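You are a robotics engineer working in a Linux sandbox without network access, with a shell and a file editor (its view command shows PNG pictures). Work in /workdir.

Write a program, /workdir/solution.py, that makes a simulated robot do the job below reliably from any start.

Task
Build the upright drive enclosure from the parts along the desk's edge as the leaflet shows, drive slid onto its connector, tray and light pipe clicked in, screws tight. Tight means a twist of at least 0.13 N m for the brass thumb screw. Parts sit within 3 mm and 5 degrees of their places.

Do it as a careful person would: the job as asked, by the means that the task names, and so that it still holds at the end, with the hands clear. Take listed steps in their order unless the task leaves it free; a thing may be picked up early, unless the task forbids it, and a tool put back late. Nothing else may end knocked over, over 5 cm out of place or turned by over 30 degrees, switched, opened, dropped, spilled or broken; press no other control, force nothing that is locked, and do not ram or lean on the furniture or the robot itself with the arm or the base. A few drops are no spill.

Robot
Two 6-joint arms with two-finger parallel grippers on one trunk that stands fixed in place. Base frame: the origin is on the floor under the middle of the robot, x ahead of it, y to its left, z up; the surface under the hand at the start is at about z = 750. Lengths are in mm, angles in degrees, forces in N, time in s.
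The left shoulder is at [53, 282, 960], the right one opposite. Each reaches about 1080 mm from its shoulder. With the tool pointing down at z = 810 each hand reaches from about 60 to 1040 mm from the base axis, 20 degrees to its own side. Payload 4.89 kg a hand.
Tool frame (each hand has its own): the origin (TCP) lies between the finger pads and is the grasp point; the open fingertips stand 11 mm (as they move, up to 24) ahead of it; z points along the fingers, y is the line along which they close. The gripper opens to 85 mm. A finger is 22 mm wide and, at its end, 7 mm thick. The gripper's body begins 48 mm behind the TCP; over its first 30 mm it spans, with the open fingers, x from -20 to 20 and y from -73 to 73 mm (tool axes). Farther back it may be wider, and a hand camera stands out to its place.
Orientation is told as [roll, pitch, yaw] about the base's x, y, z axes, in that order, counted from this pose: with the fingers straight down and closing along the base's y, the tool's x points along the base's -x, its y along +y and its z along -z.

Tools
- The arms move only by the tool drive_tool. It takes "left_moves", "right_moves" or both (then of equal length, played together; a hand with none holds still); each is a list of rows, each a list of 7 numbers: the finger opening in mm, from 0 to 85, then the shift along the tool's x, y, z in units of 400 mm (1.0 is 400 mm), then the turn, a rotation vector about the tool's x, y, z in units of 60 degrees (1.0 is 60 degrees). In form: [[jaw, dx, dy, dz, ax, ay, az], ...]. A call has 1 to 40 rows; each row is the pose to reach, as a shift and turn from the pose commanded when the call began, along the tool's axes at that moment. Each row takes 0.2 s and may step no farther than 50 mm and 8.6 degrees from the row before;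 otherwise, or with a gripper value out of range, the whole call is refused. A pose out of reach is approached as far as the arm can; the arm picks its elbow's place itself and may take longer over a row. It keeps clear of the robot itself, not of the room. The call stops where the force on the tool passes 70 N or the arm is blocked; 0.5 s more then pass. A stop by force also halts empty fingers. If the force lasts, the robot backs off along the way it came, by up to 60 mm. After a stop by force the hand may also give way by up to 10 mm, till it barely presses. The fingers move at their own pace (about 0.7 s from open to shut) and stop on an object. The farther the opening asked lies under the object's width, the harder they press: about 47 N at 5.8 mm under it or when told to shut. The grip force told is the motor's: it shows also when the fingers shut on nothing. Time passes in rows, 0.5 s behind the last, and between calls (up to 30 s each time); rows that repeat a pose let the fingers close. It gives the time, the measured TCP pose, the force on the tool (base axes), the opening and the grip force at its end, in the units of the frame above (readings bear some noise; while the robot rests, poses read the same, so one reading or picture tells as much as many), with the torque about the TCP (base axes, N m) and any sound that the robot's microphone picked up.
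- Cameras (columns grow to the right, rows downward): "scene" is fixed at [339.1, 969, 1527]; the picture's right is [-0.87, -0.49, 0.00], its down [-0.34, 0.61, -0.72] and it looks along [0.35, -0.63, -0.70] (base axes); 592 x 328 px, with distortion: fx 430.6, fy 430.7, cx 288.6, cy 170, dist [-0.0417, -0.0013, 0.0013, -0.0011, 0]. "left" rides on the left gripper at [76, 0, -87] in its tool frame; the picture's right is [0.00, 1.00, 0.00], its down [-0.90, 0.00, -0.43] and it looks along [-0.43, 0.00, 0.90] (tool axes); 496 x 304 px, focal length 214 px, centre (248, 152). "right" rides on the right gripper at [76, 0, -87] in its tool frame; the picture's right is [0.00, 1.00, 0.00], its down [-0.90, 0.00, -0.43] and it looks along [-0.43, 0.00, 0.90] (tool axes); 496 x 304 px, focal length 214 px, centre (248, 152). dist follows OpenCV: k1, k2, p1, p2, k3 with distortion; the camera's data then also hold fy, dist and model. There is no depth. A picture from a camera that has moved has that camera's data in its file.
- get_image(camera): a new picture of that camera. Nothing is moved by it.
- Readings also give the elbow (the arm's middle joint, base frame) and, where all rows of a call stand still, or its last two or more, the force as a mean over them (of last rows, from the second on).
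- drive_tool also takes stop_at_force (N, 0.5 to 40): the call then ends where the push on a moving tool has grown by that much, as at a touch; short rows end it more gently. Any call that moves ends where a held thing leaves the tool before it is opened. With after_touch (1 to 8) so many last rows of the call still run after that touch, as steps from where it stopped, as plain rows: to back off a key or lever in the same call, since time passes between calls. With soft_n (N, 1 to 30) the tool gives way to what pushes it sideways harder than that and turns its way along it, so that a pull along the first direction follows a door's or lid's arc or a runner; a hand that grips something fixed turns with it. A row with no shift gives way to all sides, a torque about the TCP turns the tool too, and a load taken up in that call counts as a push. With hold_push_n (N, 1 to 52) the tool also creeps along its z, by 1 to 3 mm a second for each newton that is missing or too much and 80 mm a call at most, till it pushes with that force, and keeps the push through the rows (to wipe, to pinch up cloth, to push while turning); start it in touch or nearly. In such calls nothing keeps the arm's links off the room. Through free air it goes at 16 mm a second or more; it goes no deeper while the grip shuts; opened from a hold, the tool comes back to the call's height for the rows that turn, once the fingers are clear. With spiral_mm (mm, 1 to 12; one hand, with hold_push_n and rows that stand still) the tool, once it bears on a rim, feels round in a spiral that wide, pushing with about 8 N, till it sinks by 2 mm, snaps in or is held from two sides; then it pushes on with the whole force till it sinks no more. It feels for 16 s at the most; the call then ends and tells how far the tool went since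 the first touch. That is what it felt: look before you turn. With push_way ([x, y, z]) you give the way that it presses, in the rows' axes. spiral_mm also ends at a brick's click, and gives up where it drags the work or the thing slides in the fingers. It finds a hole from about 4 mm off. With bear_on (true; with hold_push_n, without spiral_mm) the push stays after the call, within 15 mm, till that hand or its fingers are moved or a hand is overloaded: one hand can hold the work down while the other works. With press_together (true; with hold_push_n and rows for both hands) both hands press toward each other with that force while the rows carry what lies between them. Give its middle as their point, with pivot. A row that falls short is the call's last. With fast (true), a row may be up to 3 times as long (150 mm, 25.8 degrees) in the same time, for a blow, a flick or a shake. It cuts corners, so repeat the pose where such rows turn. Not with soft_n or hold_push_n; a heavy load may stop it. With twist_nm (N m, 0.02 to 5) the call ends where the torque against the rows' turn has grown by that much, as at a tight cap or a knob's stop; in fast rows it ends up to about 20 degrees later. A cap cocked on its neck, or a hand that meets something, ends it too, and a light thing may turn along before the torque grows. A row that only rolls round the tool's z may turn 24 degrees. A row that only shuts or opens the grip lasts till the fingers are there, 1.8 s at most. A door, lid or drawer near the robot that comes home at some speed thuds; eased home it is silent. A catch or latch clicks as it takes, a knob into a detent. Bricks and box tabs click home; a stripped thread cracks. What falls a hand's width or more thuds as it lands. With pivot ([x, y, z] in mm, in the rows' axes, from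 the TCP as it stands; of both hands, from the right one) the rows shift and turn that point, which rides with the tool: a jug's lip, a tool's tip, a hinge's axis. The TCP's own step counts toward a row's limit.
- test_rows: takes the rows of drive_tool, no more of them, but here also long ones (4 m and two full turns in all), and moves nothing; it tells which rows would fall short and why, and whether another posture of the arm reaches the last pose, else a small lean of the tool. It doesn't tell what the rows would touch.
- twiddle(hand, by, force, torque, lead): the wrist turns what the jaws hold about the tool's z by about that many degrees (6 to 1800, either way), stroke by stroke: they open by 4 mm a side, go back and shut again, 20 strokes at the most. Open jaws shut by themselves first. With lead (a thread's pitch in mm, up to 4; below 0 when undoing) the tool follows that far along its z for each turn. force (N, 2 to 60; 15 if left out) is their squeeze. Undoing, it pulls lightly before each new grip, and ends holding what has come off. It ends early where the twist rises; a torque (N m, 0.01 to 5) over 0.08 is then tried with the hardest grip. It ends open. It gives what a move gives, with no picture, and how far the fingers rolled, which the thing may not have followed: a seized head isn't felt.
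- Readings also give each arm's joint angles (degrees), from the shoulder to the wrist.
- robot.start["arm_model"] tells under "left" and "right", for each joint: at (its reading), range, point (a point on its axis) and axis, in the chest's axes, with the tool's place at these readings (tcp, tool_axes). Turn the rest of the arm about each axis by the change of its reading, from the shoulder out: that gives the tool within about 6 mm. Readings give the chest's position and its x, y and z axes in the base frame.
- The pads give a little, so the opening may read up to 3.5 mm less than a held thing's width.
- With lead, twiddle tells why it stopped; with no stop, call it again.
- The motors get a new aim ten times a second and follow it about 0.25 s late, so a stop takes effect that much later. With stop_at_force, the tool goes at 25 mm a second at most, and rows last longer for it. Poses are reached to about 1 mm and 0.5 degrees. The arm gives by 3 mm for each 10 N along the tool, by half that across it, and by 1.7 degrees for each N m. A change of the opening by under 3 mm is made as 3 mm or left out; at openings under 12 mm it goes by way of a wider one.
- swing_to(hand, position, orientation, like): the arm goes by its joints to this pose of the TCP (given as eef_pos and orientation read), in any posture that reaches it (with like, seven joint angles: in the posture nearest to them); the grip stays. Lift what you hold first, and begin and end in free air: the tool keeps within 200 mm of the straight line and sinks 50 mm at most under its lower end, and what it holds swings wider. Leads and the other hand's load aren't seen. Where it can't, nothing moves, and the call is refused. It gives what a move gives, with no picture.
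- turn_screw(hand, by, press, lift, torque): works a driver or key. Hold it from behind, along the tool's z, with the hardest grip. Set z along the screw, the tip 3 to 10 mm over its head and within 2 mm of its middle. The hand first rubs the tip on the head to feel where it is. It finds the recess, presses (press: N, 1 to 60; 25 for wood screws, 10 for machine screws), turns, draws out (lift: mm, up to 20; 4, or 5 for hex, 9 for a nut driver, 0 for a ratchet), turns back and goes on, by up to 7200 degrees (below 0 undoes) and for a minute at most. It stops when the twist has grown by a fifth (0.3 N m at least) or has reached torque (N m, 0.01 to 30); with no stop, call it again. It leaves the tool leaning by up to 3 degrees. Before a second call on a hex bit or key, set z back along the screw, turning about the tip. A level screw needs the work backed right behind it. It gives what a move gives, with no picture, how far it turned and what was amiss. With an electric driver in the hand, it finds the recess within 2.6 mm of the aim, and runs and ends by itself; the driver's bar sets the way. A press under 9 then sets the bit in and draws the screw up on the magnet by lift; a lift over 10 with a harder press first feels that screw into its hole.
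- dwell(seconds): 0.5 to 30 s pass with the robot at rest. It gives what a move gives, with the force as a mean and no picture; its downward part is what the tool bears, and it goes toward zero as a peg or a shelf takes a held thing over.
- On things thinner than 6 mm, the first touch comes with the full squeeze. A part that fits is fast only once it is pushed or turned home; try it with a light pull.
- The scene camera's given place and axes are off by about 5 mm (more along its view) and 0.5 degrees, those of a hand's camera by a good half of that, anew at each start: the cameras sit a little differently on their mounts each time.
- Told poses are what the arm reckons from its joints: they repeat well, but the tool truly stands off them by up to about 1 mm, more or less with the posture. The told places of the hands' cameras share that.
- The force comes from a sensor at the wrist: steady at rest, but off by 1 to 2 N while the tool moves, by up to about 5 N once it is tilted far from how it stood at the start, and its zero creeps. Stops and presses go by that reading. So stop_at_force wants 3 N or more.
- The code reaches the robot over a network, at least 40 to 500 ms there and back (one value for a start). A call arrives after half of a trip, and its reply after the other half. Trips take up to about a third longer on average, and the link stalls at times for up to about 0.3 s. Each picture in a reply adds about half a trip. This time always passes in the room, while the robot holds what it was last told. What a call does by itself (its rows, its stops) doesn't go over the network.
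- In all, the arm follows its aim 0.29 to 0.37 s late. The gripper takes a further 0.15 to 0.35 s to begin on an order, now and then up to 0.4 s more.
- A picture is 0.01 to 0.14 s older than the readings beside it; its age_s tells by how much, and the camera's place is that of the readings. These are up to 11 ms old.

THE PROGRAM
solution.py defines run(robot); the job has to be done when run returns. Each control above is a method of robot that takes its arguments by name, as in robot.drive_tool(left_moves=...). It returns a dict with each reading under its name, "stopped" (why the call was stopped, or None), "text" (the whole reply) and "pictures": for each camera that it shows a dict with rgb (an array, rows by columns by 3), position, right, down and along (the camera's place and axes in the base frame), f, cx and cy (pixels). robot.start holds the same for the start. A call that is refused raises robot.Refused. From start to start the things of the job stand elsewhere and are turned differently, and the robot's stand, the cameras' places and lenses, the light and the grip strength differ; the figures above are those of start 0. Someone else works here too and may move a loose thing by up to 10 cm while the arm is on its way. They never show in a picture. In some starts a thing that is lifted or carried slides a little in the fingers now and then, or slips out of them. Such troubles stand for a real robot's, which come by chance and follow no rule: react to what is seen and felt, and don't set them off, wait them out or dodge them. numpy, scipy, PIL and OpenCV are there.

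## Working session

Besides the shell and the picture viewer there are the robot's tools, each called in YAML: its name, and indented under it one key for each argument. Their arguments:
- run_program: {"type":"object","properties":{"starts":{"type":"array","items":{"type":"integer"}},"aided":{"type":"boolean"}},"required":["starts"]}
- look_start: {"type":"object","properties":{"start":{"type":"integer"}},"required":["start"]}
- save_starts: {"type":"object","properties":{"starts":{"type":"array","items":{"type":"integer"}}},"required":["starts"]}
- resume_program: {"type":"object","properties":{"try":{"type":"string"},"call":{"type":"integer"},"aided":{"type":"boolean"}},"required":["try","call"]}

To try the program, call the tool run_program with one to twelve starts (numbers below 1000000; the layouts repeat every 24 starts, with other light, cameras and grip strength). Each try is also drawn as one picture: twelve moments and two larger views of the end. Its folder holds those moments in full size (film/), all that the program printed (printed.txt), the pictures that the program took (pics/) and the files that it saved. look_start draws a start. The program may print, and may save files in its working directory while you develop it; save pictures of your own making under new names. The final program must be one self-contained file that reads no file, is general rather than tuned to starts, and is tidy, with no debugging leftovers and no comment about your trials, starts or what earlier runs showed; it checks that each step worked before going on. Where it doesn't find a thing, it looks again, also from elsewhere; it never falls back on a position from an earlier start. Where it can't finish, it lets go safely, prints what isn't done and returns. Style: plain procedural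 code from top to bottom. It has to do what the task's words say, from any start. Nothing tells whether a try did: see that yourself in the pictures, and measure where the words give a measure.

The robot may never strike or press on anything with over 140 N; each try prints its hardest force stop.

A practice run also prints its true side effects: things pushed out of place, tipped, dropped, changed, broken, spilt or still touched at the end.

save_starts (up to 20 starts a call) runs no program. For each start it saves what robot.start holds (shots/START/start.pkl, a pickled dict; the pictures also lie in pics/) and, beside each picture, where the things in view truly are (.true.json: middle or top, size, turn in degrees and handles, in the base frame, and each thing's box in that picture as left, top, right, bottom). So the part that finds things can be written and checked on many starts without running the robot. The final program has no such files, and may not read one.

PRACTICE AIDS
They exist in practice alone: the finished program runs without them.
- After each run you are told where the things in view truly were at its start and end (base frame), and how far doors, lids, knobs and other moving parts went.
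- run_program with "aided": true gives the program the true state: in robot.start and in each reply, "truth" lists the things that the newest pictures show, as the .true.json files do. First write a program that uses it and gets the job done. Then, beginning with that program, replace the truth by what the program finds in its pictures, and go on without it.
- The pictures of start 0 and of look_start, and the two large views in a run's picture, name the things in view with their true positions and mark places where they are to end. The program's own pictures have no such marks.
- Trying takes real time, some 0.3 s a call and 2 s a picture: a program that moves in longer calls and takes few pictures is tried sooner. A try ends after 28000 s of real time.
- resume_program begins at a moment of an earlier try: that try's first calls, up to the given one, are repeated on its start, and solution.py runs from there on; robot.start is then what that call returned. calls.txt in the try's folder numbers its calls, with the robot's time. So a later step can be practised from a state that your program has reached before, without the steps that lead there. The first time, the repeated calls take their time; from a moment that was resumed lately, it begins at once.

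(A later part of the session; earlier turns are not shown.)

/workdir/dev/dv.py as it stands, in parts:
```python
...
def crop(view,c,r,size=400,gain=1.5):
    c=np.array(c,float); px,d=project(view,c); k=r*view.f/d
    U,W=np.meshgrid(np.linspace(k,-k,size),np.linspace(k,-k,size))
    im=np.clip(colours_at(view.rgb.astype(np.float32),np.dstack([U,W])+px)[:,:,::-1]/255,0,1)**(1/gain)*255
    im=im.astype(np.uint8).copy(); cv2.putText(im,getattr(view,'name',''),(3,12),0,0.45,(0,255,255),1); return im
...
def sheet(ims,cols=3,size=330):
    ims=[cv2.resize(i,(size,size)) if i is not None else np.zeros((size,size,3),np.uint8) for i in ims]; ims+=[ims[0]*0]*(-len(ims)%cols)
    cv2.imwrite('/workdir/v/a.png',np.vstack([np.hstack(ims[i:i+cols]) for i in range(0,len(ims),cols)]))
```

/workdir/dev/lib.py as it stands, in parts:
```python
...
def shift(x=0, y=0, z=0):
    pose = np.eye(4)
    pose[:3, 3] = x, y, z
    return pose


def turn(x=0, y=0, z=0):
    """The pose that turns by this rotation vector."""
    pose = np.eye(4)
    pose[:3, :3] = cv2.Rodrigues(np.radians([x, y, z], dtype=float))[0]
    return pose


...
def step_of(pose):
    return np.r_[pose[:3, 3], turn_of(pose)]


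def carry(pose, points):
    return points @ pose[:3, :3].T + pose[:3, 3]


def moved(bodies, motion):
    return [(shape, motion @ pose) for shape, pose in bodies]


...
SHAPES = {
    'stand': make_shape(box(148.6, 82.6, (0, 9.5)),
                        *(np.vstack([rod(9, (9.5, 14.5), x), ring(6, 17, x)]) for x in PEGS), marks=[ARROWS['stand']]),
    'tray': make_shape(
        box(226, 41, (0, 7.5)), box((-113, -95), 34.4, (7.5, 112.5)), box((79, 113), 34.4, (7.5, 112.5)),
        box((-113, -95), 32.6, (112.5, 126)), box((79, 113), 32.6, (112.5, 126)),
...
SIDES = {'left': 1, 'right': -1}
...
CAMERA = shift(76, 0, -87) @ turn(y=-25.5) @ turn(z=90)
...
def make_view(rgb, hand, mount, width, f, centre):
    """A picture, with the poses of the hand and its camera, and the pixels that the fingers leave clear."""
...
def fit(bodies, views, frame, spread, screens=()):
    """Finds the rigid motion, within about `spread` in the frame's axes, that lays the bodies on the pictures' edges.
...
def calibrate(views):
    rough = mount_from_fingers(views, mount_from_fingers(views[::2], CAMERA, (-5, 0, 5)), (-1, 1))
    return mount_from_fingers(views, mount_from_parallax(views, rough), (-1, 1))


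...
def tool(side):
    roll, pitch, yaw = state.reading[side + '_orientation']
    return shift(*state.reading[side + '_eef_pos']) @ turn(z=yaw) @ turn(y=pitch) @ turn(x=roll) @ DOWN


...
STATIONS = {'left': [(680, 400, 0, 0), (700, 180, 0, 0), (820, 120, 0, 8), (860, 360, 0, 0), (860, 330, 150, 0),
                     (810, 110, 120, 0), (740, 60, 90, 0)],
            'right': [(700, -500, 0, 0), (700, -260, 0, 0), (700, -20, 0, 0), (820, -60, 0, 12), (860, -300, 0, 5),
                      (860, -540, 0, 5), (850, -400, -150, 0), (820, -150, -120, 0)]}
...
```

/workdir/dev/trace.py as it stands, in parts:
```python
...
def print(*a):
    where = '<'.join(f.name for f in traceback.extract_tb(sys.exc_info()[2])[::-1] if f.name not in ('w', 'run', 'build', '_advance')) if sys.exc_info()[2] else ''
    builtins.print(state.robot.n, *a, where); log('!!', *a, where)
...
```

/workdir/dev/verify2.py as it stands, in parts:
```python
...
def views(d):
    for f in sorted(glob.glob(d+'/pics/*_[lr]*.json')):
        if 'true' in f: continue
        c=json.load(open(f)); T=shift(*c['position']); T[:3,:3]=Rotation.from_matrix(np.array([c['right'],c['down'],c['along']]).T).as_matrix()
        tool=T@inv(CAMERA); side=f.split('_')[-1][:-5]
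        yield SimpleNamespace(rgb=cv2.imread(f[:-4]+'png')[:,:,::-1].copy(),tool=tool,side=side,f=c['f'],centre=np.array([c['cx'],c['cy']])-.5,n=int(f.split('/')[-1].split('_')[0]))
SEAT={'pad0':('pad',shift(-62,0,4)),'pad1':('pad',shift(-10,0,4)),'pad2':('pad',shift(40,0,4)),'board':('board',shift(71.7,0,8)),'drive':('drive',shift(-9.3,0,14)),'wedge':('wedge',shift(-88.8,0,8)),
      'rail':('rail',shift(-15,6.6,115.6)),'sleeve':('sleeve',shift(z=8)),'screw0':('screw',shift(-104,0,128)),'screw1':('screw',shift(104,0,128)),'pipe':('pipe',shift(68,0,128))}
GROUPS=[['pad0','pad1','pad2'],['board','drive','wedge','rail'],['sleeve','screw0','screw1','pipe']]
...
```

View /workdir/v/a.png

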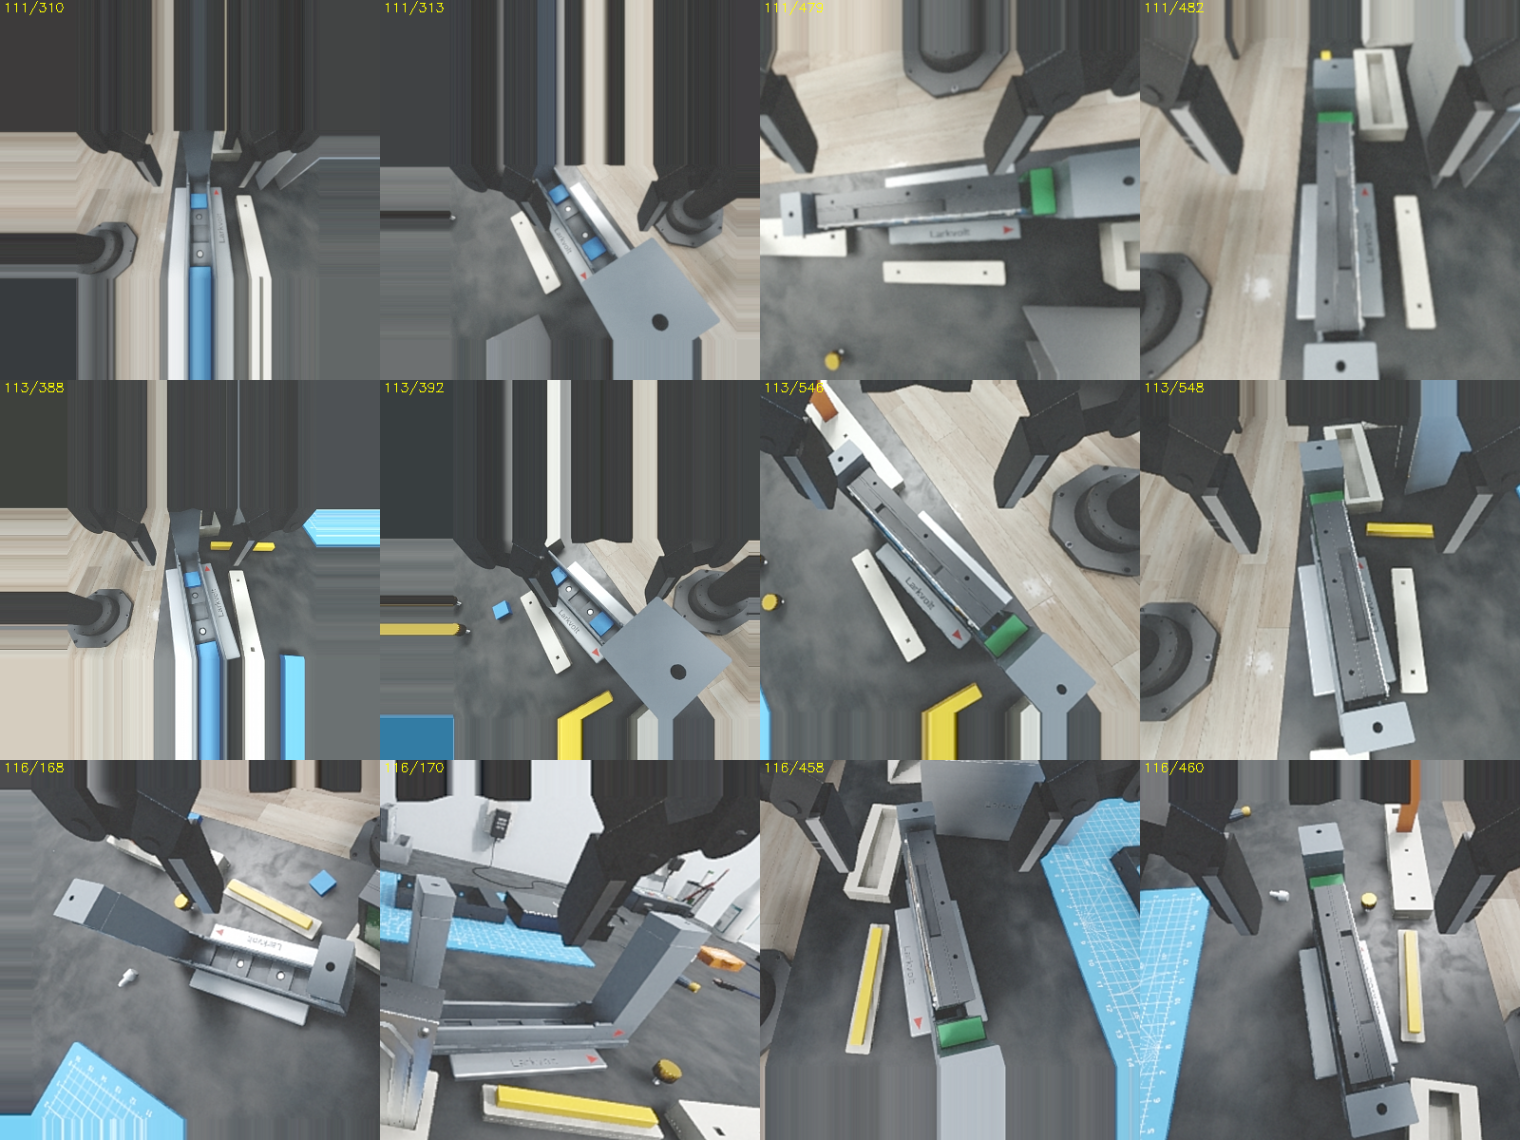

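```bash
cd /workdir && cat > dev/b_tmp.py <<'E'
from verify2 import *
def pick(s,ns,c,r):
    out=[]
    for v in views(f'runs/048_start{s}'):
        if v.n in ns:
            w=SimpleNamespace(rgb=v.rgb,pose=v.tool@CAMERA,f=v.f,centre=v.centre,name=f'{s}/{v.n}')
            out.append(crop(w,c,r,size=400,gain=1.6))
    return out
ims=pick(111,(378,553,598,600),(717,13,850),150)+pick(113,(460,621,657,659),(722,-93,850),150)+pick(116,(368,551,591,593),(807,0,850),150)
sheet(ims,4,380)
E
dev/py dev/b_tmp.py
```

```text
(no output)
```

View /workdir/v/a.png

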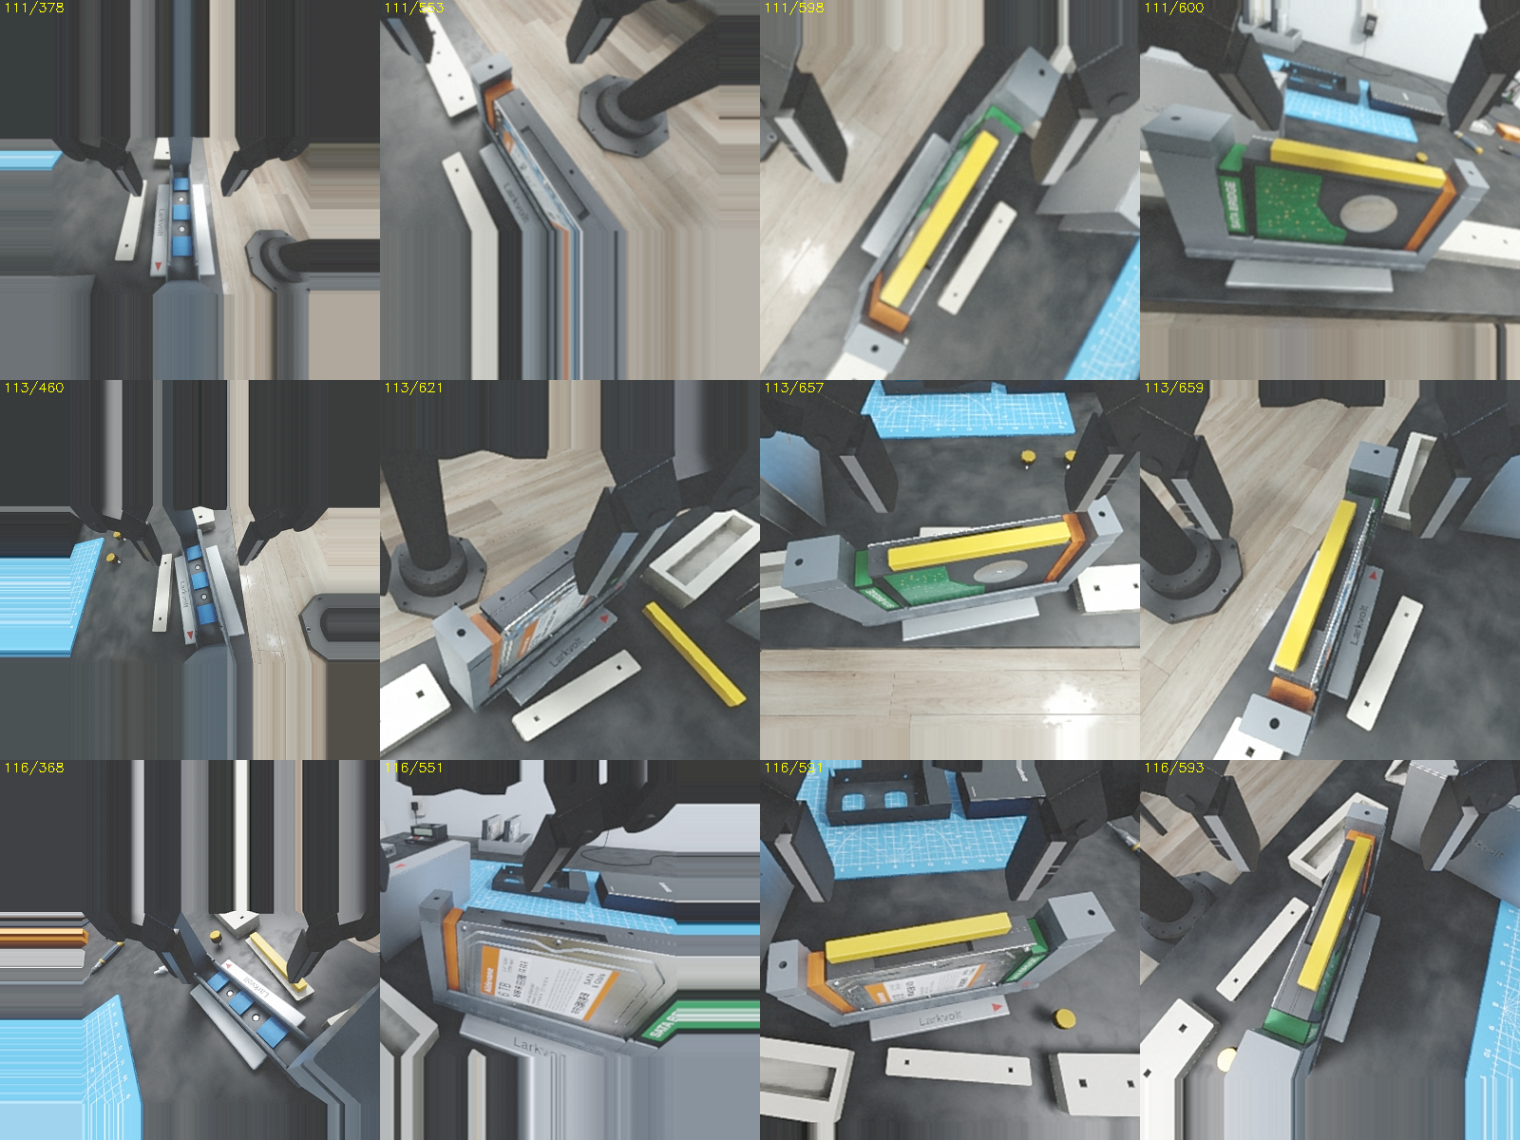

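```bash
cd /workdir && cat > dev/verify3.py <<'E'
"""as verify2, but with the pictures named: RUN start:x,y,yaw:group:n,n ..."""
from verify2 import *
for a in sys.argv[2:]:
    s,p,g,ns=a.split(':'); x,y,yaw=map(float,p.split(',')); P=shift(x,y,760)@turn(z=yaw); R=list(views(f'runs/{sys.argv[1]}_start{s}')); g=GROUPS[int(g)]; ns=list(map(int,ns.split(',')))
    M={h:calibrate([make_view(v.rgb,v.tool,CAMERA,85,v.f,v.centre) for v in [v for v in R if v.side==h and v.n>0][:len(STATIONS[h])]]) for h in SIDES}
    V=[make_view(v.rgb,v.tool,M[v.side],85,v.f,v.centre) for v in R if v.n in ns]
    best=None
    for dx in range(-24,25,6):
      for dy in (-6,0,6):
        Q=P@shift(dx,dy); B=[(SHAPES['stand'],Q@shift(z=-10)),(SHAPES['tray'],Q)]+[(SHAPES[SEAT[k][0]],Q@SEAT[k][1]) for k in g]
        mo,m=fit(B,V,Q,(4,4,1,.2,.2,2))
        if best is None or m>best[0]: best=(m,moved(B,mo))
    m,Q=best; mo,_=fit([Q[1]],V,Q[1][1],(.5,.5,.5,.2,.2,.3),[c for c in Q if c is not Q[1]]); Q=moved(Q,mo); out=[]
    for i,k in enumerate(g):
        b=Q[2+i]; fr=shift(*carry(b[1],b[0].middle)-Q[1][1][:3,3])@Q[1][1]; mo,mm=fit([b],V,fr,(2,2,1,2,2,2),[c for c in Q if c is not b]); e=step_of(inv(fr)@mo@fr)
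        out.append('%s %.1fmm/%.0fd(%.2f)'%(k,norm(e[:3]),norm(e[3:5] if k[:3] in('scr','pip') else e[3:]),mm))
    print(s,'%.2f'%m,*out,flush=True)
E
dev/py dev/verify3.py 048 111:717,13,87:0:376,378 111:717,13,87:1:598,600 113:722,-93,98:0:457,460 113:722,-93,98:1:657,659 116:807,0,-85:0:365,368 116:807,0,-85:1:591,593 112:735,118,83:1:589,591 117:730,-101,101:1:655,657 112:735,118,83:2:799,801 117:730,-101,101:2:796,799
```

```text
111 0.49 pad0 1.1mm/1d(0.75) pad1 1.3mm/0d(0.75) pad2 1.1mm/1d(0.73)
111 0.48 board 2.6mm/2d(0.42) drive 1.7mm/2d(0.40) wedge 1.2mm/0d(0.70) rail 0.6mm/1d(0.78)
113 0.60 pad0 0.3mm/2d(0.79) pad1 0.5mm/1d(0.75) pad2 0.9mm/2d(0.77)
113 0.57 board 1.4mm/2d(0.36) drive 1.3mm/1d(0.60) wedge 1.4mm/1d(0.68) rail 0.7mm/1d(0.75)
116 0.62 pad0 0.5mm/1d(0.76) pad1 0.5mm/0d(0.79) pad2 0.5mm/0d(0.80)
116 0.54 board 1.4mm/2d(0.63) drive 1.6mm/2d(0.58) wedge 0.1mm/1d(0.77) rail 1.1mm/1d(0.84)
112 0.58 board 2.5mm/1d(0.43) drive 0.5mm/1d(0.55) wedge 0.7mm/1d(0.69) rail 1.1mm/0d(0.86)
117 0.60 board 1.6mm/2d(0.59) drive 0.3mm/1d(0.57) wedge 0.6mm/1d(0.71) rail 0.9mm/1d(0.81)
112 0.61 sleeve 0.8mm/0d(0.78) screw0 0.0mm/0d(0.00) screw1 0.9mm/1d(0.47) pipe 0.5mm/0d(0.56)
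117 0.66 sleeve 0.6mm/0d(0.76) screw0 0.0mm/0d(0.00) screw1 0.6mm/1d(0.66) pipe 0.6mm/0d(0.51)
```

```bash
cd /workdir && cat > dev/b_tmp.py <<'E'
from verify2 import *
E={108:(814,-35),109:(687,-35),110:(806,-2),111:(717,13),112:(735,118),113:(722,-93),114:(813,14),115:(761,43),116:(807,0),117:(730,-101),118:(810,0),119:(832,137)}
ims=[]
for s,c in E.items():
    R=sorted(views(f'runs/048_start{s}'),key=lambda v:v.n)
    v=R[-1]; im=np.clip((v.rgb[::-1,::-1,::-1]/255.)**(1/1.5)*255,0,255).astype(np.uint8).copy(); cv2.putText(im,f'{s}/{v.n}',(3,12),0,0.45,(0,255,255),1); ims.append(im)
cv2.imwrite('v/b.png',np.vstack([np.hstack(ims[i:i+3]) for i in range(0,12,3)]))
E
dev/py dev/b_tmp.py; for s in $(seq 108 119); do echo -n "$s: "; grep -c -i "twiddle" runs/048_start$s/calls.txt; done; head -5 runs/048_start108/calls.txt
```

```text
108: 6
109: 6
110: 6
111: 6
112: 6
113: 6
114: 6
115: 6
116: 6
117: 6
118: 6
119: 6
1 5.0 s drive_tool
2 9.3 s drive_tool
3 9.4 s get_image
4 13.2 s drive_tool
5 13.3 s get_image
```

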